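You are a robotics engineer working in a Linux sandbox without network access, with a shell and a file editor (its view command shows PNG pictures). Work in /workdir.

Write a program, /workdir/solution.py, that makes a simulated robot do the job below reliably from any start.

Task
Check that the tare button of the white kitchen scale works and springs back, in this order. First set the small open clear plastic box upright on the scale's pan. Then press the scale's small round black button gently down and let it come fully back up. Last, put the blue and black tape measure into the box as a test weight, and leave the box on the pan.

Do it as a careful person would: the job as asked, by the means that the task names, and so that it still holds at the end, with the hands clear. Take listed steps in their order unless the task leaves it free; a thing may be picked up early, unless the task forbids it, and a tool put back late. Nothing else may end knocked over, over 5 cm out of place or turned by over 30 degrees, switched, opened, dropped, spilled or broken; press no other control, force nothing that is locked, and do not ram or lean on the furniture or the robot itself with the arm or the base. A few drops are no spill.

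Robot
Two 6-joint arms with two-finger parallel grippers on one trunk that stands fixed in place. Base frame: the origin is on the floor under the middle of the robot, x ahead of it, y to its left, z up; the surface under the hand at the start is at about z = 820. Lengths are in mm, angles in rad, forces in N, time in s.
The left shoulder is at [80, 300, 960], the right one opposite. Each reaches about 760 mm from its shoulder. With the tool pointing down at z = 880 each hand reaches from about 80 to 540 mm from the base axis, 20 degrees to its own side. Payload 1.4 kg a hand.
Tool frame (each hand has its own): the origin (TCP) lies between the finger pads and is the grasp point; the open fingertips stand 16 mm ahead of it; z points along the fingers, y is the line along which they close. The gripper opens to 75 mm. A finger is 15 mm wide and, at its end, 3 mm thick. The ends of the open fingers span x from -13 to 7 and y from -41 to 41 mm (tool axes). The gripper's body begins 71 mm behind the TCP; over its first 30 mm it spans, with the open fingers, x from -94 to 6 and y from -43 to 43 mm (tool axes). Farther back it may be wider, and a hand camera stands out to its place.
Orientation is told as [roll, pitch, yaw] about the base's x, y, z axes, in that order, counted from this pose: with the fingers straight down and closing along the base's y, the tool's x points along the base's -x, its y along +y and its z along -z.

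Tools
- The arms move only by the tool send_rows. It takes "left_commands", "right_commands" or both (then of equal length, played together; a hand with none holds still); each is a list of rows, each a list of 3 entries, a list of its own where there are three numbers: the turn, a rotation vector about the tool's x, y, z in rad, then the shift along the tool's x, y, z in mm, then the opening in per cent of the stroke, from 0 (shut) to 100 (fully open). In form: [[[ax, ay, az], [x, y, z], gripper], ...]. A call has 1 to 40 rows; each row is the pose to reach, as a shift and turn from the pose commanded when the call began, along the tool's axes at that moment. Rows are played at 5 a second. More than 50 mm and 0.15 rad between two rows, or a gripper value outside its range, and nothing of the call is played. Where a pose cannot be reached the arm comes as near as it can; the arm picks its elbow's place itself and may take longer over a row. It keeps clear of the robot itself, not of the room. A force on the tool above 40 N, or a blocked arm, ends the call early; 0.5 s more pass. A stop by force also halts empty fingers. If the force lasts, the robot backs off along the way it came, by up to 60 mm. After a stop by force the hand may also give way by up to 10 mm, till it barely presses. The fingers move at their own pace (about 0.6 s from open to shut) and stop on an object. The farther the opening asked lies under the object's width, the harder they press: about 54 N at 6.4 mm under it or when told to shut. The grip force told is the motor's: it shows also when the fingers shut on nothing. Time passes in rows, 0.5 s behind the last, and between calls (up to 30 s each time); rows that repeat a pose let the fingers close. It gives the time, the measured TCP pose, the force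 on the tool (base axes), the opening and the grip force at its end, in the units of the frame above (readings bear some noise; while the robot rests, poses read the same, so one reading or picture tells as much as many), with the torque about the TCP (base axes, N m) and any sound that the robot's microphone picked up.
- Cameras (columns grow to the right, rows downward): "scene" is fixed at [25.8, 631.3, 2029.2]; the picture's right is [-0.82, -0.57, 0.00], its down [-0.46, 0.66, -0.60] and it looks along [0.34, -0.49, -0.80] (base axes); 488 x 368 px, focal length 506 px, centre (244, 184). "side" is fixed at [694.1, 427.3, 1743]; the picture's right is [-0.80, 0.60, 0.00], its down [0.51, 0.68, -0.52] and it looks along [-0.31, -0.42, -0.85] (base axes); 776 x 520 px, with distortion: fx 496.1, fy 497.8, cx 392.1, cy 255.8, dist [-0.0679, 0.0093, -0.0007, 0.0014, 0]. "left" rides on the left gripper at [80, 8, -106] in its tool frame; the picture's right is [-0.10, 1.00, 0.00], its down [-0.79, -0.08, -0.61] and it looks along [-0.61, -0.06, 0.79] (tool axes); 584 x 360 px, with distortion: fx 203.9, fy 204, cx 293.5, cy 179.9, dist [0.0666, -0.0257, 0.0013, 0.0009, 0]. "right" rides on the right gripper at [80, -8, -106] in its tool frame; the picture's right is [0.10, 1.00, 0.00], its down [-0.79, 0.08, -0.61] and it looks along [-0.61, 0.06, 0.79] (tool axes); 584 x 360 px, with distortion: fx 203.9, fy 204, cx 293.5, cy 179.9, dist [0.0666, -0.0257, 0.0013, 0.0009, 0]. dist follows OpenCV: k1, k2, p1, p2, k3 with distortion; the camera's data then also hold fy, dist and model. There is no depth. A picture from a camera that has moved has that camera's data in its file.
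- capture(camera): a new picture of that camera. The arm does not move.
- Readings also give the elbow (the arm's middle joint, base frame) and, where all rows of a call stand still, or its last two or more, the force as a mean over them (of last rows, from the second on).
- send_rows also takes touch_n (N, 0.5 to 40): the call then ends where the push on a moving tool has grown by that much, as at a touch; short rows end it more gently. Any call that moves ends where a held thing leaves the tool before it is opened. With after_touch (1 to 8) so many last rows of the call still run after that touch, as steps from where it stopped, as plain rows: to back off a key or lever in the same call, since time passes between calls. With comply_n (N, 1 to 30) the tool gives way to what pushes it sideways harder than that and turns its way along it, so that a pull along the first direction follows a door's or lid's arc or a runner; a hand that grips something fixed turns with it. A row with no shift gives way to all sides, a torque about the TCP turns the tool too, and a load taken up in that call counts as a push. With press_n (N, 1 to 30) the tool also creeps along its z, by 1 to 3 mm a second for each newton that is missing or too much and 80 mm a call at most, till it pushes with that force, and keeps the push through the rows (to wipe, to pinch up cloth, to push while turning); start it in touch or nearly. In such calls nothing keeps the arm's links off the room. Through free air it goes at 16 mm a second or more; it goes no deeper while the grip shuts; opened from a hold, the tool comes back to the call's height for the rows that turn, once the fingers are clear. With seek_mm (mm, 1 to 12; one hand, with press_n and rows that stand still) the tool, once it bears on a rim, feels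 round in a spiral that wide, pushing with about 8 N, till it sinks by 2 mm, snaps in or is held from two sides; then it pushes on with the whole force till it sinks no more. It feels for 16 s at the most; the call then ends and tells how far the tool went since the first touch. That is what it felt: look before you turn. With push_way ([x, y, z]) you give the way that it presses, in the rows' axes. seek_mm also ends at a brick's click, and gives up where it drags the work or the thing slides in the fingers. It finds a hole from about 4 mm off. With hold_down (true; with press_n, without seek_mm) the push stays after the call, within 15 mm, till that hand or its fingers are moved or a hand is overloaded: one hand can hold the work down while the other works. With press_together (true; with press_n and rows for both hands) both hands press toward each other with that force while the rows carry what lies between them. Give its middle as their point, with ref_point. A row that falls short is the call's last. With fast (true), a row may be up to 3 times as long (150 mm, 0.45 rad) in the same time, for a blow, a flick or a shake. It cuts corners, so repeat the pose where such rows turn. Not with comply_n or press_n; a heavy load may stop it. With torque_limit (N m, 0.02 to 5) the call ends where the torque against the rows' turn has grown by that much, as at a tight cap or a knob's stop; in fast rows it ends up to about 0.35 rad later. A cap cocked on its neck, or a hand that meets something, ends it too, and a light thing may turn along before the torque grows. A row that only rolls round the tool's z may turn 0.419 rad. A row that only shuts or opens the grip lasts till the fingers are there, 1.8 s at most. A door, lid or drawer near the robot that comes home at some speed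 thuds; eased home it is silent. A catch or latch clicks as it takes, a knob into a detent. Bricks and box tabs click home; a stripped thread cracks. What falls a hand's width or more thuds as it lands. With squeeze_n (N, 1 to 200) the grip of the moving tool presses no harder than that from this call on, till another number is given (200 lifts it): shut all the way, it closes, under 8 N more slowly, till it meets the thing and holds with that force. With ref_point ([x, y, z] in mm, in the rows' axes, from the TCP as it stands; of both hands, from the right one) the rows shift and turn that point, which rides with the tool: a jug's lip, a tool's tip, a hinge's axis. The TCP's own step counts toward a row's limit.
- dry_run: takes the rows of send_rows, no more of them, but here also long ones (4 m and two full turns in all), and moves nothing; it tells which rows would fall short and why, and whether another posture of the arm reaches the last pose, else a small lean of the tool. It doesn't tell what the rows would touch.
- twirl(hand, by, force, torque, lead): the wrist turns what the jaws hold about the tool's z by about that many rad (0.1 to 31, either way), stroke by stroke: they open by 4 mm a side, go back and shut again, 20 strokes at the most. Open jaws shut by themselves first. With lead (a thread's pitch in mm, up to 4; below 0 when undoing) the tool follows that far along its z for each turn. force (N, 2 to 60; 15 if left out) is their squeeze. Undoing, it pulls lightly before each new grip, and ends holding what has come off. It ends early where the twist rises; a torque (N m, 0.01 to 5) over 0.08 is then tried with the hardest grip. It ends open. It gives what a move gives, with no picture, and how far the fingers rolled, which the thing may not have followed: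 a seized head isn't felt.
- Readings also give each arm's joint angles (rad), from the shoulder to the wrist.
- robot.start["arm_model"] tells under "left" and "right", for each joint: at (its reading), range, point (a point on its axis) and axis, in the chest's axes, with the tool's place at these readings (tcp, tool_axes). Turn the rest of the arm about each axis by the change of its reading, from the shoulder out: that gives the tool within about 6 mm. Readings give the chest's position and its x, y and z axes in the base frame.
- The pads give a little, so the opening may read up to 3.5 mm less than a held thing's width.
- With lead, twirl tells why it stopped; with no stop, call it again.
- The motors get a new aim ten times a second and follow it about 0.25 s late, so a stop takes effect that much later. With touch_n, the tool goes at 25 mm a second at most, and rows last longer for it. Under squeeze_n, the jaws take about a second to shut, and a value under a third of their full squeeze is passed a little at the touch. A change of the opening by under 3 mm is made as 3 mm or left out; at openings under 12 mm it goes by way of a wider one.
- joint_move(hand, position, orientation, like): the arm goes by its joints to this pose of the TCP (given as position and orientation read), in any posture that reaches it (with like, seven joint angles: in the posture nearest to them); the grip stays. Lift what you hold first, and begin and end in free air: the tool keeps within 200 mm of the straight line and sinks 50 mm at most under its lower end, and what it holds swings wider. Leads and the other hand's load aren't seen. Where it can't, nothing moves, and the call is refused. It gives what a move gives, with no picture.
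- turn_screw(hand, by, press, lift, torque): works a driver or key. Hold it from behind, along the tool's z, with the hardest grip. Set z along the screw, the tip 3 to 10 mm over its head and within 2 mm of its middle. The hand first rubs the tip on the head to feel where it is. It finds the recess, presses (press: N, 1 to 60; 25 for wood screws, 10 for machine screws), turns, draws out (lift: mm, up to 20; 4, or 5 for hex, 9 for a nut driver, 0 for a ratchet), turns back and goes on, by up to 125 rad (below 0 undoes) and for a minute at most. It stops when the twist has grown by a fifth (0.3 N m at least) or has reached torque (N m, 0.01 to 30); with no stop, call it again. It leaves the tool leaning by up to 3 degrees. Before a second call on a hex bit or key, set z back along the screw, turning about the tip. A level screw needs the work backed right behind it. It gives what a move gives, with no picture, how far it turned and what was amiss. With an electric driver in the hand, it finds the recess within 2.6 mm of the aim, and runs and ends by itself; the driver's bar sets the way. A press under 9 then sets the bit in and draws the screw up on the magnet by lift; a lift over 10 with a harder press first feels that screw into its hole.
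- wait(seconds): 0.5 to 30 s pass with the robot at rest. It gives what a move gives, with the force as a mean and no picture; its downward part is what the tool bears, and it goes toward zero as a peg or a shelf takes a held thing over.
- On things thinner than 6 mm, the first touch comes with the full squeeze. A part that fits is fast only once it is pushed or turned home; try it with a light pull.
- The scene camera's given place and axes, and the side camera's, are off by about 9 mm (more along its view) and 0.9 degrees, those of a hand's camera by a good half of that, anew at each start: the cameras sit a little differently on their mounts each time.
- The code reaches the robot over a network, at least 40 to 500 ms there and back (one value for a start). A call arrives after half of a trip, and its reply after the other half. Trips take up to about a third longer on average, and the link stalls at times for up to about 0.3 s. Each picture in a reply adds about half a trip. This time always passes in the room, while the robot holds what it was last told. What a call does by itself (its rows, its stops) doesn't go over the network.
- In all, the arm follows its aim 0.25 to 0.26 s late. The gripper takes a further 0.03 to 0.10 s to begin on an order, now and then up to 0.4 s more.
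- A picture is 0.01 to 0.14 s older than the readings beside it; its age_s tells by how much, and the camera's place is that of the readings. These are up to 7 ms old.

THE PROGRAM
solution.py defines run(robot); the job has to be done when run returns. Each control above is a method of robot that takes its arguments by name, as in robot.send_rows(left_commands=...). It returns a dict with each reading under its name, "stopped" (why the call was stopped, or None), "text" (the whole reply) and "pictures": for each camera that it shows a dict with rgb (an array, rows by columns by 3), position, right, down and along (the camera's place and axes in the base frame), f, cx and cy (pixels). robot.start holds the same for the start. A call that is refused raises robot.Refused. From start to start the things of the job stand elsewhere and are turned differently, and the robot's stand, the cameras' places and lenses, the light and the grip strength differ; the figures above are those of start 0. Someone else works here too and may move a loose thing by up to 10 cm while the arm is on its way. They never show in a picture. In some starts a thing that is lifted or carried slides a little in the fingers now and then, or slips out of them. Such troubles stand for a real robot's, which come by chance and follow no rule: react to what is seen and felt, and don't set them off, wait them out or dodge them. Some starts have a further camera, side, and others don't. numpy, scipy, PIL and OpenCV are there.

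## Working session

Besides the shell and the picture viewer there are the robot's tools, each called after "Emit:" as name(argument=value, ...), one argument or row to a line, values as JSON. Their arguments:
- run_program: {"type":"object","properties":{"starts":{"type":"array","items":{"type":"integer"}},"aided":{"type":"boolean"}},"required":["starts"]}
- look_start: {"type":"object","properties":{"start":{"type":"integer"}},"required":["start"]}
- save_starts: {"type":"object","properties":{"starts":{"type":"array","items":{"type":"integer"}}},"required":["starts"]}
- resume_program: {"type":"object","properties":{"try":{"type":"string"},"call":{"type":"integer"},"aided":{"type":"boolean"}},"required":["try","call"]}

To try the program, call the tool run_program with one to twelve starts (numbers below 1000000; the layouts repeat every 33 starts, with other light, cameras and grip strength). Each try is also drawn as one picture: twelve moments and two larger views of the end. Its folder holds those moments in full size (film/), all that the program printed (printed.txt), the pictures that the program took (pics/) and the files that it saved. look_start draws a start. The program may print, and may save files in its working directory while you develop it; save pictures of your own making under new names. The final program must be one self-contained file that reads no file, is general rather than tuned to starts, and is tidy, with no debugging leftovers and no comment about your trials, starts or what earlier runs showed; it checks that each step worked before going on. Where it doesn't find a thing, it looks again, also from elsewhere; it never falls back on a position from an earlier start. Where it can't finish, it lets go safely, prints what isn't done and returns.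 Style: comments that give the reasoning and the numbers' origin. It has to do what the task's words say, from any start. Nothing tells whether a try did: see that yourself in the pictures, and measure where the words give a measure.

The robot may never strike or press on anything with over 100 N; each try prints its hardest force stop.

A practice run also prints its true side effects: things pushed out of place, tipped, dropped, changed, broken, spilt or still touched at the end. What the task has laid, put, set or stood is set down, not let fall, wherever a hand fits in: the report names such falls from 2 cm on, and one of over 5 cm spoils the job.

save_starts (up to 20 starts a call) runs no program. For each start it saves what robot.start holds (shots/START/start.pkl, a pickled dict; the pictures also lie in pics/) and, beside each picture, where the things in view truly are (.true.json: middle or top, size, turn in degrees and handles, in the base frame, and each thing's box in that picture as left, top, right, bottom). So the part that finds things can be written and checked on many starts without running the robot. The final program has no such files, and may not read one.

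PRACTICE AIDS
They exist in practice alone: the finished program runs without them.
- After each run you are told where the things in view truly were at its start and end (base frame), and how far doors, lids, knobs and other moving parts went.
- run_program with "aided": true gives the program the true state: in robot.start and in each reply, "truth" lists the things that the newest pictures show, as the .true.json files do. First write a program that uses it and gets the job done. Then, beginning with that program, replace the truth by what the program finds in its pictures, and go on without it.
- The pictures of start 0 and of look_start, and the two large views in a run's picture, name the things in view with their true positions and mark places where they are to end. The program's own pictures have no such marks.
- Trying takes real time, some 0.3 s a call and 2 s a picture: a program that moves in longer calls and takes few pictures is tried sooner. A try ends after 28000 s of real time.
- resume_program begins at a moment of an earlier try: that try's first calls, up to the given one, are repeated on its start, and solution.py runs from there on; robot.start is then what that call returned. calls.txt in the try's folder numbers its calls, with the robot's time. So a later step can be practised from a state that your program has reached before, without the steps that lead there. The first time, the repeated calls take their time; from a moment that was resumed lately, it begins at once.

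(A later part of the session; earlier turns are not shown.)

```bash
cd /workdir/dev && cat parts/50_plans.py parts/60_rig.py
```

```text
# ---------------------------------------------------------------- plans
# Pointing straight down a hand reaches some 450 mm from its shoulder, and each
# 10 degrees of tilt add 45 mm. So grips and placings are chosen by search, by a
# cost in which 1 stands for "noticeably worse".

CLUTTER = 150.0   # what stands about on the top is lower than this
PASS = 18.0       # empty fingertips pass this far above a thing
CARRY_GAP = 28.0  # the arm may sag by a centimetre, and a thing slide by a little more
RISE = 75.0       # room to go straight up from a grip: the deepest one, and PASS, and a way in
HOPELESS = 60.0   # dearer than any plan that can be carried out
TILTS = deg(np.arange(-10, 66, 5))

# entry, aimed and held are tool poses in the thing's frame: where the hand comes
# down, where its fingers shut, and how they then hold the thing. The openings
# are those on the way in, as read while they hold, and just enough to come free.
Grips = collections.namedtuple("Grips", "entry aimed held cost way_in width let_go")
Plan = collections.namedtuple("Plan", "cost hand grips entry tool held goal")
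NO_PLAN = Plan(np.inf, *[None] * 6)


def reach_cost(hand, tools, rise):
    """Cost of standing at tool poses and of going straight up from them."""
    room = np.minimum(*(joint_room(inverse(hand, shift(0, 0, z) @ tools)) for z in (-5, rise)))
    return tight_cost(room, 0.05, 0.35)


def tight_cost(room, least, ample):
    return np.where(room > least, 2 * (np.maximum(ample - room, 0) / (ample - least)) ** 2, np.inf)


def overhang_cost(points, edge):
    """Cost of low parts of the hand that reach out past x = edge, where other things may stand."""
    return (np.minimum(points[..., 0] - edge, TABLE + CLUTTER - points[..., 2]).max(-1).clip(0) / 25) ** 2


def cheapest(cost, count):
    """Indices of the lowest finite costs."""
    return np.unravel_index(np.argsort(cost, axis=None)[:min(np.isfinite(cost).sum(), count)], cost.shape)


def top_of(thing, T):
    return apply(T, POINTS[thing])[..., 2].max(-1)


def above(tool, height):
    """The tool raised until its fingertips are at this height."""
    return shift(0, 0, height - apply(tool, finger(1, 0))[:, 2].min()) @ tool


def hover(tool):
    """A little higher and drawn back, so that the hand's camera has the place in full view."""
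    return shift(*(15 * UP - 75 * tool[:3, 2] * [1, 1, 0])) @ tool


def box_grips():
    """Pinches of a wall, square to its slope. Deep ones outlast a slide in the fingers."""
    wall, along, flip, tilt, depth = grid(np.arange(4), np.linspace(-1, 1, 5), [0, np.pi], TILTS, [16, 26])
    axis = 1 - wall % 2
    z = BOX_HEIGHT - depth
    out = np.choose(axis, box_wall(z)[:2])
    slope = np.arctan2((BOX_TOP - BOX_FOOT)[axis], BOX_HEIGHT)
    # A tilted finger lies across the wall from its tip, 16 mm ahead of the TCP, to where it passes the rim.
    run = (depth + 14) * np.tan(tilt)
    straight = (BOX_TOP - BOX_TOP[2])[1 - axis] - 10 - np.abs(run) / 2
    x = along * straight.clip(0) + np.cos(flip) * (run / 2 - 11 * np.tan(tilt))
    grips = turn(2, wall * np.pi / 2) @ shift(x, out, z) @ turn(0, -slope) @ turn(2, flip) @ pointing(tilt)
    cost = 0.3 * (1 - axis) + 0.3 * along ** 2 + ((tilt - deg(25)) / deg(35)) ** 2 + (26 - depth) / 10
    return Grips(grips, grips, grips, cost, 50, 6, 26)


def standing_grips():
    """Grips of both faces, with the tips near the hub. Fingers that come in askew right the case between them."""
    flip, tilt, side, deeper = grid([0, np.pi], TILTS, deg(np.arange(-30, 31, 10)), [0, 8])
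    at = shift(*TAPE_HUB) @ turn(2, flip)
    held = at @ shift(0, 0, 30 - deeper - 16 * np.cos(tilt)) @ pointing(tilt)
    cost = (side / deg(14)) ** 2 + ((tilt - deg(20)) / deg(40)) ** 2 + (8 - deeper) / 16
    aimed = at @ turn(0, side) @ inv(at) @ held
    return Grips(aimed, aimed, held, cost, STROKE, 32, 42)


def lying_grips():
    """Grips across the hub of a tape measure that has toppled, with the tips low beside it.

    From end to end it is only 3 mm narrower than the open fingers. So they come
    down beside its round top where there is room, and that centres it as they slide in.
    """
    quarter, tilt, side, tips, lead = grid(np.arange(4), TILTS, deg([-7, 0, 7]), [10, 15], [0, 20, 38])
    ends = quarter % 2
    held = placed(0, 0, tips - TAPE_HALF + 16 * np.cos(tilt), quarter * np.pi / 2) @ pointing(tilt, side)
    cost = (((tilt - deg(15)) / deg(35)) ** 2 + (side / deg(7)) ** 2 + (tips - 10) / 5
            + np.where(ends, 3 * (1 - lead / 38) ** 2, np.where(lead, np.inf, 0)))
    held = inv(LYING) @ held
    return Grips(shift(0, 0, lead) @ held, held, held, cost, STROKE, 68, STROKE)


GRIPS = {"box": box_grips(), "standing": standing_grips(), "lying": lying_grips()}


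def stance(thing, T):
    return "box" if thing == "box" else "standing" if lean_of(T) < deg(45) else "lying"


def box_goals(things):
    """The box on the pan, turned any way, and off its middle only where the arm needs it.

    The cost includes that of then bringing the tape measure into it.
    """
    pan = things["scale"] @ shift(*PAN)
    yaws = deg(np.arange(0, 180, 10))
    x, y, flip, k = grid([0, -10], [-10, 0, 10], [0, np.pi], np.arange(len(yaws)))
    cost = (x ** 2 + y ** 2) / 10 ** 2
    cost += np.minimum([plan_move("tape", {**things, "box": pan @ turn(2, yaw)}).cost for yaw in yaws], HOPELESS)[k]
    return pan @ placed(x, y, 0, flip + yaws[k]), cost


def standing_goals(things):
    """The tape measure in the box, about in line with it. Set on a corner it rocks onto its foot."""
    x, flip, skew, pitch = grid([-30, -15, 0, 15, 30], [0, np.pi], deg([-12, -6, 0, 6, 12]), deg([-16, -8, 0, 8, 16]))
    goals = things["box"] @ resting("tape", placed(x, 0, 0, flip + skew) @ turn(1, pitch), BOX_FLOOR)
    room = gap("box", things["box"], apply(goals, POINTS["tape"])).min(-1)
    return goals, (x / 25) ** 2 + (skew / deg(12)) ** 2 + (pitch / deg(7)) ** 2 + tight_cost(room, 1, 10)


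def lying_goals(things):
    """Lying, it fits only with its ends along the box, and the tapering walls guide it over the last 8 mm."""
    x, flip, roll, pitch = grid([-24, -12, 0, 12, 24], [0, np.pi], deg([-24, -12, 0, 12, 24]), deg(np.arange(-32, 33, 8)))
    goals = things["box"] @ resting("tape", placed(x, 0, 0, flip) @ turn(1, pitch) @ turn(0, roll) @ LYING, BOX_FLOOR)
    room = gap("box", things["box"], apply(goals, POINTS["tape"]) + 8 * UP).min(-1)
    return goals, (x / 25) ** 2 + (roll / deg(14)) ** 2 + (pitch / deg(16)) ** 2 + tight_cost(room, -3, 0)


GOALS = {"box": box_goals, "standing": standing_goals, "lying": lying_goals}


def plan_move(thing, things, goals=None):
    """The cheapest way to take a thing and bring it to its place, or to one of these goals with their costs."""
    at = things[thing]
    grips, goals = GRIPS[stance(thing, at)], goals or GOALS[stance(thing, at)](things)
    tools = at @ np.stack([grips.entry, grips.aimed])
    points = apply(tools, hand_points(grips.way_in))
    cost = grips.cost + np.max(tight_cost(clearance(points, others(things, thing)), 3, 22)
                               + overhang_cost(points, apply(at, POINTS[thing])[:, 0].max()), 0)
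    cost += tight_cost(gap(thing, at, points[0]).min(-1), 2, 8)
    return min((plan_placing(thing, things, hand, grips, cost + reach_cost(hand, tools, RISE).max(0), goals)
                for hand in HANDS), key=lambda plan: plan.cost)


def plan_regrip(things):
    """A move of the tape measure to beside the scale, turned so that a new grip gets it into the box."""
    x, y, yaw = grid([-75, -15], [-160, 160], deg(np.arange(0, 360, 30)))
    spots = things["scale"] @ placed(x, y, 0, yaw) @ (LYING if stance("tape", things["tape"]) == "lying" else np.eye(4))
    cost = np.array([plan_move("tape", {**things, "tape": T}).cost for T in resting("tape", spots, TABLE)])
    cost += apart(spots, things["tape"]) / 100
    # Set on an edge, it settles flat.
    a, b = deg([[0, -10, 10, 0, 0], [0, 0, 0, -10, 10]])
    hubs = shift(*middle("tape", spots).T)[:, None]
    goals = resting("tape", hubs @ turn(0, a) @ turn(1, b) @ inv(hubs) @ spots[:, None], TABLE)
    return plan_move("tape", things, (goals.reshape(-1, 4, 4), (cost[:, None] + 2 * (a != b)).ravel()))


def plans_to_fill(things):
    """Moves that lead to the tape measure being in the box, the most direct first, each with the thing to be moved."""
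    yield "tape", plan_move("tape", things)
    yield "tape", plan_regrip(things)
    yield "box", plan_move("box", things)
    yield "tape", plan_regrip({**things, "box": things["box"] @ turn(2, np.pi / 2)})  # the box is then turned next


def plan_placing(thing, things, hand, grips, cost, goals):
    """The cheapest pair of one of the grips, at these costs, and one of the goals."""
    usable, = cheapest(cost, 200)
    goals, goal_cost = (part[np.isfinite(goals[1])] for part in goals)
    puts = goals @ grips.held[usable, None]
    spin = np.arccos(np.clip((goals[:, :3, :3] * things[thing][:3, :3]).sum((1, 2)) / 2 - 0.5, -1, 1))
    rise = RISE if thing == "box" else BOX_HEIGHT + CARRY_GAP
    cost = cost[usable, None] + goal_cost + (spin / deg(120)) ** 2 + reach_cost(hand, puts, rise)
    i, j = cheapest(cost, 500)
    room = clearance(apply(puts[i, j], hand_points(grips.let_go)), others(things, thing))
    cost = cost[i, j] + tight_cost(room, 0, 20 if thing == "box" else 7)
    for k in cheapest(cost, 20)[0]:
        grip = usable[i[k]]
        plan = Plan(cost[k], hand, grips, things[thing] @ grips.entry[grip], things[thing] @ grips.aimed[grip],
                    grips.held[grip], goals[j[k]])
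        joints = inverse(hand, carry_way(thing, things, plan) @ plan.held)
        if joint_room(joints).min() > 0 and np.abs(np.diff(joints, axis=0)).max(initial=0) < 1:
            return plan
    return NO_PLAN


def carry_way(thing, things, plan):
    """The thing's poses, 20 mm apart, from above its place to above its goal, no higher than is needed.

    Other things stand behind the scale, so it is first drawn in to the goal's
    distance, and turned only then.
    """
    start = plan.tool @ inv(plan.held)
    a, b = start[:3, 3], plan.goal[:3, 3]
    corner = np.array([min(a[0], b[0]), a[1], a[2]])
    way = [pose(start[:3, :3], p) for p in np.linspace(a, corner, int((a[0] - corner[0]) / 20) + 1)]
    spin = six(inv(start) @ plan.goal) * [0, 0, 0, 1, 1, 1]
    steps = int(max(np.linalg.norm(b - corner) / 20, np.linalg.norm(spin) / 0.1)) + 1
    way += [pose((start @ nudge(spin * s))[:3, :3], corner + (b - corner) * s) for s in np.linspace(0, 1, steps + 1)[1:]]
    way = within_reach(plan.hand, np.array(way) @ plan.held) @ inv(plan.held)
    points = apply(way, POINTS[thing]) * [1, 1, 0]
    floor = np.full(len(way), TABLE)
    for name, T in others(things, thing).items():
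        if name == "tape" and in_box(T, start):
            continue  # it rides along
        near = gap(name, T, points + UP * (middle(name, T)[2] - 5)).min(-1) < 30
        floor[near] = np.maximum(floor[near], top_of(name, T))
    # It rises in good time, by 20 mm a step, and stays up.
    index = np.arange(len(way))
    floor = (floor - 20 * (index - index[:, None]).clip(0)).max(1)
    return resting(thing, way, floor + CARRY_GAP)


def within_reach(hand, tools):
    """Tilts each tool outward about its TCP, as far as the elbow needs it."""
    out = tools[:, :3, 3] - shoulder(hand)
    at = placed(*tools[:, :3, 3].T, np.arctan2(out[:, 1], out[:, 0]))
    tilted = at @ turn(1, -deg(np.arange(30)))[:, None] @ inv(at) @ tools
    bent = inverse(hand, tilted)[..., 2] > FOREARM_BEND + 0.25
    return tilted[bent.argmax(0), np.arange(len(tools))]


FINGERTIP = np.array([5.0, 0.0, 15.5])  # the corner of the shut fingers that is lowest when they are tilted


def plan_press(things):
    """The hand and its pose with the fingertip on the button, well clear of the box."""
    button = apply(things["scale"], BUTTON[None])[0]
    swing, tilt = grid(deg(np.arange(-45, 46, 15)), TILTS)
    options = []
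    for hand in HANDS:
        to = button - shoulder(hand)
        tools = placed(*button, np.arctan2(to[1], to[0]) + swing) @ pointing(tilt) @ shift(*-FINGERTIP)
        cost = (reach_cost(hand, tools, RISE) + ((tilt - deg(20)) / deg(25)) ** 2 + (swing / deg(45)) ** 2
                + tight_cost(clearance(apply(tools, hand_points(0)), others(things, "scale")), 8, 20))
        options.append(NO_PLAN._replace(cost=cost.min(), hand=hand, tool=tools[cost.argmin()]))
    return min(options, key=lambda plan: plan.cost)


# ---------------------------------------------------------------- moving and looking
# All poses and postures outside this class are true ones, in the calibrated frame.

PARKED = np.array([-0.9, 0.0, 1.63, 1.28, np.pi / 2, 0.0])  # high and swung out, clear of the top
BRISK, STEADY, SLOW = 30.0, 18.0, 6.0                        # mm a row
MAX_ROWS = 40


class Rig:
    def __init__(self, robot):
        self.robot, self.now = robot, robot.start
        self.first = {name: View(name, picture) for name, picture in robot.start["pictures"].items()}
        self.fixed = [name for name in self.first if name not in HANDS]
        self.cal = Calibration({name: inv(read_pose(self.now, name)) @ view.given if name in HANDS else view.given
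                                for name, view in self.first.items()})
        self.opening = dict.fromkeys(HANDS, STROKE)  # as ordered

    def joints(self, hand):
        return inverse(hand, read_pose(self.now, hand))

    def posture(self, hand):
        return self.joints(hand) + self.cal.offsets(hand)

    def tool(self, hand):
        return forward(hand, self.posture(hand))

    def width(self, hand):
        return self.now[hand + "_gripper_width"]

    def send(self, hand, steps, **options):
        """Plays rows of six numbers, shift first. Any early stop is a setback."""
        rows = [[step[3:].tolist(), step[:3].tolist(), 100 * self.opening[hand] / STROKE] for step in steps]
        try:
            self.now = self.robot.send_rows(**{hand + "_commands": rows}, **options)
        except self.robot.Refused as reason:
            raise Setback(f"a move of the {hand} arm was refused: {reason}") from reason
        if self.now["stopped"]:
            raise Setback(f"the {hand} arm stopped: {self.now['stopped']}")

    def edge(self, hand, step):
        """Shifts the pose commanded by a small step in the base frame, and rests there to feel the force."""
        row = np.r_[self.tool(hand)[:3, :3].T @ step, 0, 0, 0]
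        self.send(hand, [row / 2] + [row] * 4)

    def follow(self, hand, postures, pace):
        """Goes through postures at an even pace, easing in and out.

        Rows count from the pose commanded, and are reckoned from the pose read.
        So the lag that the soft joints have now is made up for, and a move that
        turns back on the last one ends short of its goal, not beyond it.
        """
        corners = np.vstack([self.posture(hand), postures]) - self.cal.offsets(hand)
        path = np.vstack([np.linspace(a, b, 10, endpoint=False) for a, b in zip(corners, corners[1:])] + [corners[-1:]])
        tools = forward(hand, path)
        steps = six(inv(tools[:-1]) @ tools[1:])
        # A turn of 1 rad counts as 270 mm, which keeps a brisk row under 0.15 rad.
        length = np.r_[0, np.maximum(np.linalg.norm(steps[:, :3], axis=1), 270 * np.linalg.norm(steps[:, 3:], axis=1)).cumsum()]
        gains = np.r_[0.3, 0.6, np.ones(max(int(length[-1] / pace), 0)), 0.6, 0.3]
        marks = np.r_[gains.cumsum() / gains.sum(), 1] * length[-1]
        aims = forward(hand, np.transpose([np.interp(marks, length, joint) for joint in path.T]))
        for part in np.array_split(aims, -(-len(aims) // MAX_ROWS)):
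            self.send(hand, six(inv(read_pose(self.now, hand)) @ part))

    def straight(self, hand, goal, pace):
        here = self.tool(hand)
        self.follow(hand, inverse(hand, between(here, goal, np.linspace(0, 1, int(apart(here, goal) / 15) + 2)[1:])), pace)

    def settle(self, hand, goal, tolerance=2.0):
        """Makes up for the joints' friction."""
        for _ in range(3):
            if apart(self.tool(hand), goal) > tolerance:
                self.straight(hand, goal, SLOW)

    def lift(self, hand, height):
        """Goes straight up, if the TCP is lower than this. Friction swallows up to 30 mm of the first move."""
        goal = shift(0, 0, height - self.tool(hand)[2, 3]) @ self.tool(hand)
        for _ in range(4):
            if self.tool(hand)[2, 3] < height - 6:
                self.straight(hand, goal, 1.5 * SLOW)

    def lower(self, hand, goal):
        """Goes down to a goal by short moves until it is there or something bears it. Gives the height left.

        The arm yields by 2 to 6 mm for each newton, so a touch shows less in the
        force than in moves that fall short. What they have wound up is taken
        back, or the hand would dive as soon as it lets go.
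        """
        behind, slack = 0.0, 50.0  # at first the joints' friction has to be overcome
        for _ in range(25):
            here = self.tool(hand)
            if here[2, 3] < goal[2, 3] + 2 or behind > slack:
                break
            aim, = between(here, goal, [min(1, 14 / apart(here, goal))])
            self.straight(hand, aim, SLOW)
            asked, made = here[2, 3] - aim[2, 3], here[2, 3] - self.tool(hand)[2, 3]
            behind, slack = (0.0, 14.0) if made > max(0.7 * asked, 5) else (behind + asked - made, slack)
        left = self.tool(hand)[2, 3] - goal[2, 3]
        if behind > 4:
            self.edge(hand, 0.7 * min(behind, 35) * UP)
        return left

    def travel(self, hand, goal, opening=STROKE):
        """Takes the empty hand to a posture, lifted at the shoulder over all that stands on the top."""
        way = np.linspace(self.posture(hand), goal, 16)
        lifted = way - np.arange(0, 0.6, 0.02)[:, None, None] * np.eye(6)[1]
        high = apply(forward(hand, lifted), hand_points(STROKE))[..., 2].min(-1) > TABLE + CLUTTER - 5
        self.opening[hand] = opening
        self.follow(hand, np.vstack([lifted[high.argmax(0), np.arange(len(way))], goal]), BRISK)

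    def park(self, hand):
        if np.abs(self.joints(hand) - PARKED).max() > 0.1:
            self.travel(hand, PARKED + self.cal.offsets(hand))

    def grip(self, hand, opening, **options):
        self.opening[hand] = opening
        self.send(hand, np.zeros((5, 6)), **options)

    def look(self, name):
        view = View(name, self.robot.capture(camera=name)["pictures"][name])
        view.joints = self.joints(name) if name in HANDS else None
        view.T = self.cal.camera(view)
        parts = [arm_parts(hand, self.posture(hand), self.width(hand))[:3 if hand == name else None] for hand in HANDS]
        view.hide(parts[0] + parts[1], 5)
        return view

    def viewpoint(self, hand, points, before, variety):
        """A posture from which the hand's camera sees the points large and whole.

        variety is the worth of being unlike the postures before.
        """
        to = points.mean(0) - shoulder(hand)
        swing, short, z, tilt, side, roll = grid(deg([-24, -12, 0, 12, 24]), np.arange(60, 300, 45), [165, 195, 235],
                                                 deg(np.arange(0, 45, 10)), deg([-22, 0, 22]), deg(np.arange(-90, 91, 30)))
        out = np.maximum(np.hypot(to[0], to[1]) - short, 260)
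        tools = (placed(*shoulder(hand)[:2], TABLE, np.arctan2(to[1], to[0]) + swing) @ shift(out, 0, z)
                 @ pointing(tilt, side) @ turn(2, roll))
        postures = inverse(hand, tools)
        usable = (joint_room(postures) > 0.12) & (apply(tools, hand_points(STROKE)[::3])[..., 2].min(-1) > TABLE + CLUTTER - 5)
        postures, cameras = postures[usable], tools[usable] @ self.cal.mount(hand)
        lens = self.first[hand]
        lens.hide(arm_parts(hand, inverse(hand, read_pose(self.robot.start, hand)), STROKE)[:3], 5)
        room = cv2.distanceTransform(lens.free.astype(np.uint8), cv2.DIST_L2, 3)
        seen = sample(np.minimum(room, 30) / 30, lens.pixels(apply(inv(cameras), points)))
        ray = cameras[:, :3, 3] - points.mean(0)
        distance = np.linalg.norm(ray, axis=1)
        score = 4 * seen.mean(1) + seen.min(1) + 1.5 * ray[:, 2] / distance - distance / 250
        if before:
            unlike = np.linalg.norm((postures[:, None] - before) * [2, 1, 1, 1, 2, 0.8], axis=-1).min(1)
            score += variety * np.minimum(unlike, 1.5)
        return postures[score.argmax()]
```

```bash
cd /workdir/dev && cat parts/65_load.py parts/70_job.py
```

```text
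class Load:
    """A thing in a hand, watched for sliding."""

    def __init__(self, rig, thing, plan):
        self.rig, self.thing, self.plan, self.hand = rig, thing, plan, plan.hand
        self.held = plan.held
        self.width = rig.width(self.hand)

    def pose(self):
        return self.rig.tool(self.hand) @ inv(self.held)

    def gone(self):
        return self.rig.width(self.hand) < 0.7 * self.plan.grips.width

    def loose(self):
        """Whether only the fingertips still hold it, or it hangs askew."""
        T, tool = self.pose(), self.rig.tool(self.hand)
        planned = self.plan.tool @ inv(self.plan.held)
        top = middle(self.thing, T)[2] + top_of(self.thing, planned) - middle(self.thing, planned)[2]
        turned = np.linalg.norm(six(inv(self.held) @ self.plan.held)[3:])
        return above(tool, top)[2, 3] - tool[2, 3] < 14 or turned > deg(12)

    def watch(self):
        """Follows a slide, where the fingers felt one or the picture clearly shows one."""
        if self.gone():
            raise Setback(f"the {self.thing} slipped out of the fingers")
        views, T, width = [self.rig.look(self.hand)], self.pose(), self.rig.width(self.hand)
        tcp = shift(*self.rig.tool(self.hand)[:3, 3])
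        swing = 0.06 if self.thing == "box" else 0.02  # a pinched wall can pivot, a gripped case hardly
        same = refine(self.thing, views, T, [2, 2, 2, 0.015, 0.015, 0.015], tcp)
        slid = max((refine(self.thing, views, shift(0, 0, -down) @ T, [3, 3, 7, swing, swing, 0.02], tcp) for down in (9, 28)),
                   key=lambda T: agreement(self.thing, views, T))
        margin = 0.0 if abs(width - self.width) > 0.4 else 0.08
        if agreement(self.thing, views, slid) > agreement(self.thing, views, same) + margin:
            self.held = inv(slid) @ self.rig.tool(self.hand)
        self.width = width

    def carry(self, poses):
        """Takes it through a few poses, and makes up for the arm's sag."""
        self.rig.follow(self.hand, inverse(self.hand, poses @ self.held), STEADY)
        self.rig.lift(self.hand, (poses[-1] @ self.held)[2, 3])
        self.watch()

    def set_down(self, goal):
        """Lowers it until it rests. It may have slid less than it seemed, so the first grip sets the depth."""
        put = goal @ self.held
        slid = max(put[2, 3] - (goal @ self.plan.held)[2, 3], 0)
        return self.rig.lower(self.hand, shift(0, 0, -slid - 3) @ put) < slid + 25

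    def let_go(self, height):
        """Opens the fingers and draws them straight up to this height."""
        self.rig.grip(self.hand, self.plan.grips.let_go)
        self.rig.lift(self.hand, above(self.rig.tool(self.hand), height)[2, 3])


# ---------------------------------------------------------------- the job

SQUEEZE = {"box": 35, "tape": 50}  # N: the thin wall gets less than the solid case
ON_PAN = 22.0                      # this far off the pan's middle, nine tenths of the box's floor are still on it
STEPS = 16                         # three are needed; the rest are for setbacks


class Job:
    def __init__(self, robot):
        self.rig = Rig(robot)
        self.things = {}    # poses as last seen, or as expected
        self.known = set()  # seen from close by, and not touched since
        self.doubted = {}   # where each thing was expected when it last seemed to have been moved
        self.wide = []      # pictures of the whole top
        self.close = {"box": [], "tape": []}  # the pictures of each thing that may have led to a setback
        self.clicks = 0
        self.tared = False

    # ---- looking

    def use(self, hand):
        """Only one hand at a time is over the top."""
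        for other in HANDS:
            if other != hand:
                self.rig.park(other)

    def look_at(self, hand, points, before=(), variety=0.7):
        self.use(hand)
        self.rig.travel(hand, self.rig.viewpoint(hand, points, [view.joints for view in before], variety))
        return self.rig.look(hand)

    def fixed_views(self):
        return [self.rig.look(name) for name in self.rig.fixed]

    def survey(self):
        """New pictures of the whole top: each hand's of its half, from new places, and the fixed cameras'."""
        views = []
        for hand, y in itertools.product(HANDS, (400, 230, 60)):
            patch = block((450, 700), (-SIDE[hand] * y - 90, -SIDE[hand] * y + 90), [TABLE])
            views.append(self.look_at(hand, patch, [view for view in self.wide + views if view.name == hand]))
        self.use(None)
        return views + self.fixed_views()

    def calibrate(self):
        """Finds the scale, and from seven unlike pictures of it with each hand, where the hands truly are."""
        rig, cal = self.rig, self.rig.cal
        for hand in HANDS:  # the hands start low: up first, then aside
            rig.lift(hand, rig.tool(hand)[2, 3] + 70)
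        self.use(None)
        self.wide = self.fixed_views()
        self.search_scale(self.wide)
        for hand in HANDS:
            views, misses = [], 0
            while len(cal.views(hand)) < 7:
                if len(views) == 16:
                    raise GiveUp(f"the {hand} hand's camera does not show the scale")
                views.append(self.look_at(hand, apply(cal.scales[-1], POINTS["scale"]), views, 1.5))
                fit = match_scale(views[-1], cal.scales[-1], deg(4 if cal.views(hand) else 9))
                misses = 0 if fit else misses + 1
                if fit:
                    cal.add(views[-1], fit)
                elif misses % 3 == 0:
                    self.use(None)
                    self.search_scale(self.fixed_views())
            self.wide += views
        self.things["scale"] = cal.scales[-1]

    def search_scale(self, views):
        """Starts the calibration anew from where these pictures, or else new ones, show the scale."""
        for _ in range(3):
            fits = [(view, fit) for view in views if (fit := search_scale(view))]
            for count, (view, fit) in enumerate(fits):
                self.rig.cal.add(view, fit, moved=count == 0)
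            if fits:
                return
            views = self.wide = self.survey()
        raise GiveUp("the scale is not to be seen")

    def follow_scale(self, views):
        """Notes where the scale stands if it has been moved, and tells whether it has."""
        scale = self.things["scale"]
        for view in views:
            fit = match_scale(view, scale, deg(2)) or search_scale(view, around(scale, 130))
            if fit:
                seen = standing_scale(view, fit)
                # A fixed camera that has missed the calibration is off by 0.9 degrees, which is 22 mm at the scale.
                tolerance = 10 if self.rig.cal.views(view.name) else 60
                if apart(seen, scale) < tolerance and abs(wrap(yaw_of(seen) - yaw_of(scale))) < deg(4):
                    return False
                self.things["scale"] = seen
                return True
        return False

    def inspect(self, thing, T):
        """Takes pairs of close pictures until one shows the thing where it was aimed at."""
        views = self.close[thing][-2:]
        for _ in range(3):
            hand = "left" if T[1, 3] > 0 else "right"
            for _ in range(2):
                views.append(self.look_at(hand, apply(T, POINTS[thing]), [view for view in views if view.name == hand]))
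            if apart(T, self.things["scale"]) < 150:
                self.follow_scale(views[-2:])
            found = locate(thing, views[-2:], around(T, 130), self.things)[0]
            if agreement(thing, views[-2:], found) < CHANCE + 0.1:
                break
            found = examine(thing, views[-2:], found, self.things)
            if recognised(thing, views[-2:], found, self.things) and np.linalg.norm(middle(thing, found) - middle(thing, T)) < 50:
                self.things[thing], self.close[thing] = found, views[-2:]
                return True
            T = found
        return False

    def find(self, thing):
        """Looks where the thing is expected, then wherever pictures of the whole top suggest it."""
        expected = self.things.pop(thing, None)
        if expected is not None and self.inspect(thing, expected):
            return
        for attempt in range(3):
            if attempt or expected is not None:
                self.wide = self.survey()
            tried = []
            for guess in locate(thing, self.wide, WORK_AREA, self.things)[:3]:
                if all(apart(guess, T) > 60 for T in tried) and self.inspect(thing, guess):
                    return
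                tried.append(guess)
        raise GiveUp(f"the {thing} is not to be seen")

    def check(self, thing, hand):
        """Makes sure that nobody has moved a thing while the hand was on its way.

        An alarm that close pictures have since proved false is not raised again.
        """
        T, views = self.things[thing], [self.rig.look(hand)]
        if thing == "scale":
            moved = self.follow_scale(self.fixed_views())
        elif thing in self.doubted and apart(self.doubted[thing], T) < 8:
            moved = False
        else:
            moved = shifted(thing, views + self.fixed_views(), T)
        if moved:
            self.doubted[thing] = T
            raise Setback(f"the {thing} seems to have been moved")

    # ---- handling

    def take(self, thing, plan):
        rig, hand = self.rig, plan.hand
        over = above(plan.entry, top_of(thing, self.things[thing]) + PASS)
        self.use(hand)
        rig.travel(hand, inverse(hand, hover(over)), plan.grips.way_in)
        self.check(thing, hand)
        rig.straight(hand, over, STEADY)
        rig.settle(hand, over, 5)
        self.check(thing, hand)
        if rig.lower(hand, plan.entry) > 8:
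            raise Setback(f"something is in the fingers' way to the {thing}")
        rig.settle(hand, plan.tool, 3)
        rig.grip(hand, 0, squeeze_n=SQUEEZE[thing])
        if not 0.7 * plan.grips.width < rig.width(hand) < plan.grips.width + 6:
            rig.grip(hand, plan.grips.way_in)
            raise Setback(f"the fingers did not shut on the {thing}")
        return Load(rig, thing, plan)

    def move(self, thing, plan):
        """Takes a thing to its goal, 40 mm at a time: one that has slipped must not be dragged along."""
        if plan is NO_PLAN:
            raise Setback(f"no hand can bring the {thing} to its place")
        if thing == "box" and not self.filled():
            self.tared = False  # an empty box that is set down anew is tared anew
        way = carry_way(thing, self.things, plan)
        pieces, passed = np.split(way, np.arange(1, len(way), 2)), []
        load = self.take(thing, plan)
        self.known -= {thing, "box"}
        try:
            for piece in pieces:
                passed.append(piece)
                load.carry(piece)
                # Past half way, going on is the shorter way for a loose tape measure.
                if load.loose() and (thing == "box" or len(passed) < len(pieces) / 2):
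                    raise Setback(f"the {thing} has slid to the fingertips")
            self.rig.settle(plan.hand, way[-1] @ load.held, 3)
            self.check("scale" if thing == "box" else "box", plan.hand)
            if not load.set_down(plan.goal):
                raise Setback(f"something is in the {thing}'s way down")
        except Setback:
            self.put_back(load, passed)
            raise
        finally:
            self.things[thing] = landed(thing, load.pose(), self.things)
            load.let_go(max(top_of(name, T) for name, T in self.things.items()) + PASS)
        self.close = {name: [] for name in self.close}

    def put_back(self, load, passed):
        """Sets a load down without harm: back where it came from, or else right where it is.

        A loose box would tip on the way, while a loose tape measure only drops.
        """
        if not load.gone() and not (load.thing == "box" and load.loose()):
            with contextlib.suppress(Setback):
                self.rig.lift(load.hand, (passed[-1][-1] @ load.held)[2, 3])
                for piece in reversed(passed):
                    load.carry(piece[::-1])
        if not load.gone():
            points = apply(load.pose(), POINTS[load.thing])
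            drop = (points[:, 2] - ground(points, others(self.things, load.thing))).min()
            load.set_down(shift(0, 0, -drop) @ load.pose())

    def press(self):
        """Presses the button with the shut fingers and lets it come up. The scale tares as it does."""
        rig, plan = self.rig, plan_press(self.things)
        if plan.cost == np.inf:
            raise GiveUp("no hand can get at the button")
        hand, waiting = plan.hand, hover(shift(0, 0, 50) @ plan.tool)
        self.use(hand)
        rig.travel(hand, inverse(hand, waiting), 0)
        self.check("box", hand)
        view = rig.look(hand)
        fit = match_scale(view, self.things["scale"], deg(3))
        if self.follow_scale([view]) or not fit:
            raise Setback("the scale is not where it was")
        # The button is only 18 mm wide: aim at it as this camera sees it from here.
        button = apply(view.T @ inv(fit[0]), BUTTON[None])[0]
        tool = shift(*button - apply(plan.tool, FINGERTIP[None])[0]) @ plan.tool
        rig.straight(hand, shift(0, 0, 25) @ tool, STEADY)
        rig.straight(hand, shift(0, 0, 9) @ tool, SLOW / 2)
        rig.settle(hand, shift(0, 0, 9) @ tool, 1.5)
        self.clicks += self.push(hand, button)
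        rig.lift(hand, tool[2, 3] + 30)
        rig.straight(hand, waiting, STEADY)
        view = rig.look(hand)
        fit = match_scale(view, self.things["scale"], deg(3))
        if fit and shows_zero(view, fit[0]):
            print("The tare button sprang back, and the display shows zero.")
        elif self.clicks >= 2:
            print("The tare button clicks, but the display is not seen to show zero.")
        else:
            raise Setback("the display does not show zero")
        self.tared = True

    def push(self, hand, button):
        """Edges down until the button is at the end of its travel; tells whether it clicked.

        Each step of 2 mm adds under 1 N. The click comes half way down, and the
        rest of the way takes up to 3 N more.
        """
        rig, enough, clicked = self.rig, None, False
        for _ in range(45):
            off = button - apply(rig.tool(hand), FINGERTIP[None])[0]
            rig.edge(hand, np.r_[np.clip(off[:2] - np.clip(off[:2], -1.5, 1.5), -1.5, 1.5), -2.0])
            force = rig.now[hand + "_mean force"][2]
            if not clicked and "click" in rig.now.get("heard", ""):
                enough, clicked = force + 3.0, True
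            elif enough is None and off[2] > -3:
                enough = force + 12.0  # far more than such a button needs, yet gentle
            if enough is not None and force > enough or off[2] > 8:
                break
        return clicked

    # ---- the order of things

    def off_pan(self):
        """How far the box is from the pan's middle; without end if it does not stand level on the scale."""
        box = inv(self.things["scale"]) @ self.things["box"]
        level = lean_of(box) < deg(4) and abs(box[2, 3] - PAN[2]) < 5
        return np.linalg.norm(box[:2, 3] - PAN[:2]) if level else np.inf

    def filled(self):
        return in_box(self.things["tape"], self.things["box"])

    def step(self):
        """Does what is due next, by what is seen; tells whether the job is done."""
        for thing in ("box", "tape"):
            if thing not in self.known:
                self.find(thing)
                self.known.add(thing)
        if self.filled() and self.tared and self.off_pan() < 2 * ON_PAN:
            return True
        if self.off_pan() > ON_PAN:
            self.move("box", plan_move("box", self.things))
        elif not self.tared:
            self.press()
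        else:
            self.move(*next((move for move in plans_to_fill(self.things) if move[1].cost < HOPELESS), ("tape", NO_PLAN)))
        return False

    def back_off(self):
        """Takes any low hand straight up, clear of the box on the scale."""
        for hand in HANDS:
            self.rig.lift(hand, above(self.rig.tool(hand), TABLE + PAN[2] + BOX_HEIGHT + PASS)[2, 3])

    def work(self):
        self.calibrate()
        for _ in range(STEPS):
            try:
                if self.step():
                    return
            except Setback as reason:
                print(f"Looking again, because {reason}.")
                self.known.clear()
                self.back_off()
        raise GiveUp("too many attempts have failed")

    def undone(self):
        placed_well = "box" in self.things and self.off_pan() < 2 * ON_PAN
        steps = {"the box is not on the pan": placed_well, "the button has not been pressed": self.tared,
                 "the tape measure is not in the box": {"box", "tape"} <= self.known and self.filled()}
        return "; ".join(text for text, done in steps.items() if not done)


def run(robot):
    job = Job(robot)
    try:
        job.work()
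        print("Done: the box is on the pan, tared, with the tape measure in it.")
    except (GiveUp, Setback) as reason:
        print(f"Not finished, because {reason}: {job.undone()}.")
    try:
        job.back_off()
        job.use(None)
    except Setback as reason:
        print(f"The hands are not parked, because {reason}.")
```

```bash
cd /workdir/dev && cat trouble.py nopress.py log.py; awk 'length > 120 {print FILENAME": "FNR": "length}' parts/*.py; python -m pyflakes sol.py 2>&1 | head; ls ../runs | tail -12; df -h /workdir | tail -1; du -sh ../runs
```

```text
# ======== DEV: let go on purpose, to practise the recovery. start = 33 * 100 * mode + layout (+ 33 * n)
import os as _os
_N = int(_os.getcwd().split("start")[-1]); _MODE = _N // 3300; _DONE = []
STEPS = 11
_watch = Load.watch
def _watch2(self):
    rig, job = self.rig, JOB[0]
    if not _DONE:
        m, S = middle(self.thing, self.pose()), job.things["scale"]
        side = abs(m[1] - S[1, 3]); fire = False
        if self.thing == "tape":
            x, y, _ = apply(inv(job.things["box"]), m[None])[0]; rim = rounded(x, y, *BOX_TOP)
            if _MODE == 1:   # topple it on the table
                T = rig.tool(self.hand); at = shift(*m); ax = self.pose()[:3, 0]
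                rig.straight(self.hand, at @ nudge(np.r_[0, 0, 8, ax * deg(38) * -np.sign(np.cross(ax, self.pose()[:3, 2])[2] + 1e-9)]) @ inv(at) @ T, SLOW); fire = True
            if _MODE == 2: fire = rim < 75    # beside the box
            if _MODE == 3: fire = rim < 45    # at the box's wall
            if _MODE == 4: fire = rim < 15    # on the rim
        else:
            if _MODE == 5: fire = side < 190  # on the table
            if _MODE == 6: fire = side < 130  # on the scale's edge
            if _MODE == 7: fire = side < 80
        if fire:
            _DONE.append(1); note("TROUBLE", _MODE, m)
            rig.grip(self.hand, 60 if self.thing == "tape" else 25); rig.grip(self.hand, 0)
    return _watch(self)
Load.watch = _watch2


def _press(self): self.tared = True
Job.press = _press


# ======== DEV: logging
import pickle as _pickle, sys as _sys, time as _time, traceback as _tb
np.set_printoptions(precision=1, suppress=True, linewidth=200)
LOG = {"views": [], "notes": [], "moves": []}
TRUTH = {}
NAMES = {"box": "small lidded box", "tape": "tape measure", "scale": "kitchen scale", "button": "kitchen scale tare button"}
def note(*a):
    LOG["notes"].append(" ".join(str(x) for x in a))
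def _stack():
    f, out = _sys._getframe(2), []
    while f and len(out) < 6:
        out.append(f.f_code.co_name); f = f.f_back
    return out
class _Proxy:
    def __init__(s, robot): s._r = robot; s.start = robot.start; s.Refused = robot.Refused; s.cap = None; s.n = 0; s._see(robot.start)
    def _see(s, r):
        for t in r.get("truth") or []: TRUTH[t["name"]] = t
    def __getattr__(s, k):
        def call(**kw):
            r = getattr(s._r, k)(**kw); s._see(r); s.n += 1
            if k == "capture": s.cap = r
            else: LOG["moves"].append((s.n, k, kw, {a: b for a, b in r.items() if a not in ("pictures", "truth")}, _stack()))
            return r
        return call
_look = Rig.look
def _look2(self, name):
    v = _look(self, name); r = self.robot.cap
    v.id = len(LOG["views"])
    LOG["views"].append(dict(name=name, pic={k: (cv2.imencode(".png", x)[1] if k == "rgb" else x) for k, x in r["pictures"][name].items()}, call=self.robot.n,
        now={a: b for a, b in self.now.items() if a not in ("pictures", "truth")}, truth=r.get("truth"), T=v.T, free=np.packbits(v.free > .5), joints=v.joints, stack=_stack(),
        scale=self.cal.scales[-1] if self.cal.scales else None, tools={h: self.tool(h) for h in HANDS}, opening=dict(self.opening)))
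    return v
Rig.look = _look2
JOB = []
_init = Job.__init__
def _init2(self, robot): _init(self, robot); JOB.append(self)
Job.__init__ = _init2
_run = run
def run(robot):
    t0 = _time.process_time()
    try: _run(_Proxy(robot))
    except Exception: print(_tb.format_exc()[-900:])
    cal = JOB[0].rig.cal
    LOG.update(error=cal.error, nominal=cal.nominal, scales=cal.scales, things=JOB[0].things, cpu=_time.process_time() - t0, start={a: b for a, b in robot.start.items() if a != "pictures"})
    _pickle.dump(LOG, open("log.pkl", "wb")); open("notes.txt", "w").write("\n".join(LOG["notes"]))

# notes on what the job does
def _tr(thing):
    t = TRUTH.get(NAMES[thing])
    return "-" if not t else f"{np.array(t['centre'])} yaw {t['yaw']} tilt {t.get('tilt')}"
def _p(thing, T): return f"{middle(thing, T)} yaw {np.degrees(yaw_of(T)):.0f} lean {np.degrees(lean_of(T)):.0f}"
def _wrap(cls, name, after=None):
    f = getattr(cls, name)
    def g(self, *a, **k):
        rig = self if cls is Rig else self.rig
        head = f"[{rig.robot.n} t{rig.now['t']:.0f} v{len(LOG['views'])}] {name} {[x for x in a if isinstance(x, str)]}"
        try: r = f(self, *a, **k)
        except Exception as e:
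            note(head, "RAISED", repr(e)); raise
        note(head, after(self, r, *a) if after else r)
        return r
    setattr(cls, name, g)
_wrap(Job, "calibrate", lambda s, r: f"scale {_p('scale', s.things['scale'])} true {_tr('scale')}")
_wrap(Job, "survey", lambda s, r: "")
_wrap(Job, "inspect", lambda s, r, th, T: f"{r} {_p(th, s.things[th]) if r else ''} true {_tr(th)}")
_wrap(Job, "check", lambda s, r, th, h: f"true {_tr(th)}")
_wrap(Job, "take", lambda s, r, th, p: f"cost {p.cost:.1f} {p.hand} tilt {np.degrees(np.arccos(-p.tool[2, 2])):.0f} lead {apart(p.entry, p.tool):.0f} width {r.width} off {s.rig.tool(p.hand)[:3, 3] - p.tool[:3, 3]}")
_wrap(Job, "move", lambda s, r, th, p: f"{_p(th, s.things[th])} goal {_p(th, p.goal)}")
_wrap(Job, "put_back"); _wrap(Job, "press"); _wrap(Job, "push")
_wrap(Rig, "lower", lambda s, r, h, g: f"left {r:.1f}")
_wrap(Load, "watch", lambda s, r: f"w {s.width} {_p(s.thing, s.pose())} dz {s.held[2, 3] - s.plan.held[2, 3]:.1f} loose {s.loose()} true {_tr(s.thing)}")
_wrap(Load, "set_down")
parts/40_things.py: 49: 121
parts/45_seeing.py: 32: 128
parts/45_seeing.py: 127: 122
parts/50_plans.py: 126: 122
parts/50_plans.py: 202: 121
parts/60_rig.py: 57: 128
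parts/60_rig.py: 66: 123
parts/60_rig.py: 133: 123
parts/60_rig.py: 138: 127
parts/65_load.py: 31: 127
parts/70_job.py: 107: 130
parts/70_job.py: 283: 121
python3.13: No module named pyflakes
018_start23106
018_start23112
019_start200
019_start201
019_start202
019_start203
019_start204
019_start205
019_start206
019_start207
019_start208
019_start209
/dev/vda        252G  4.7G   77G   6% /
3.0G	../runs
```

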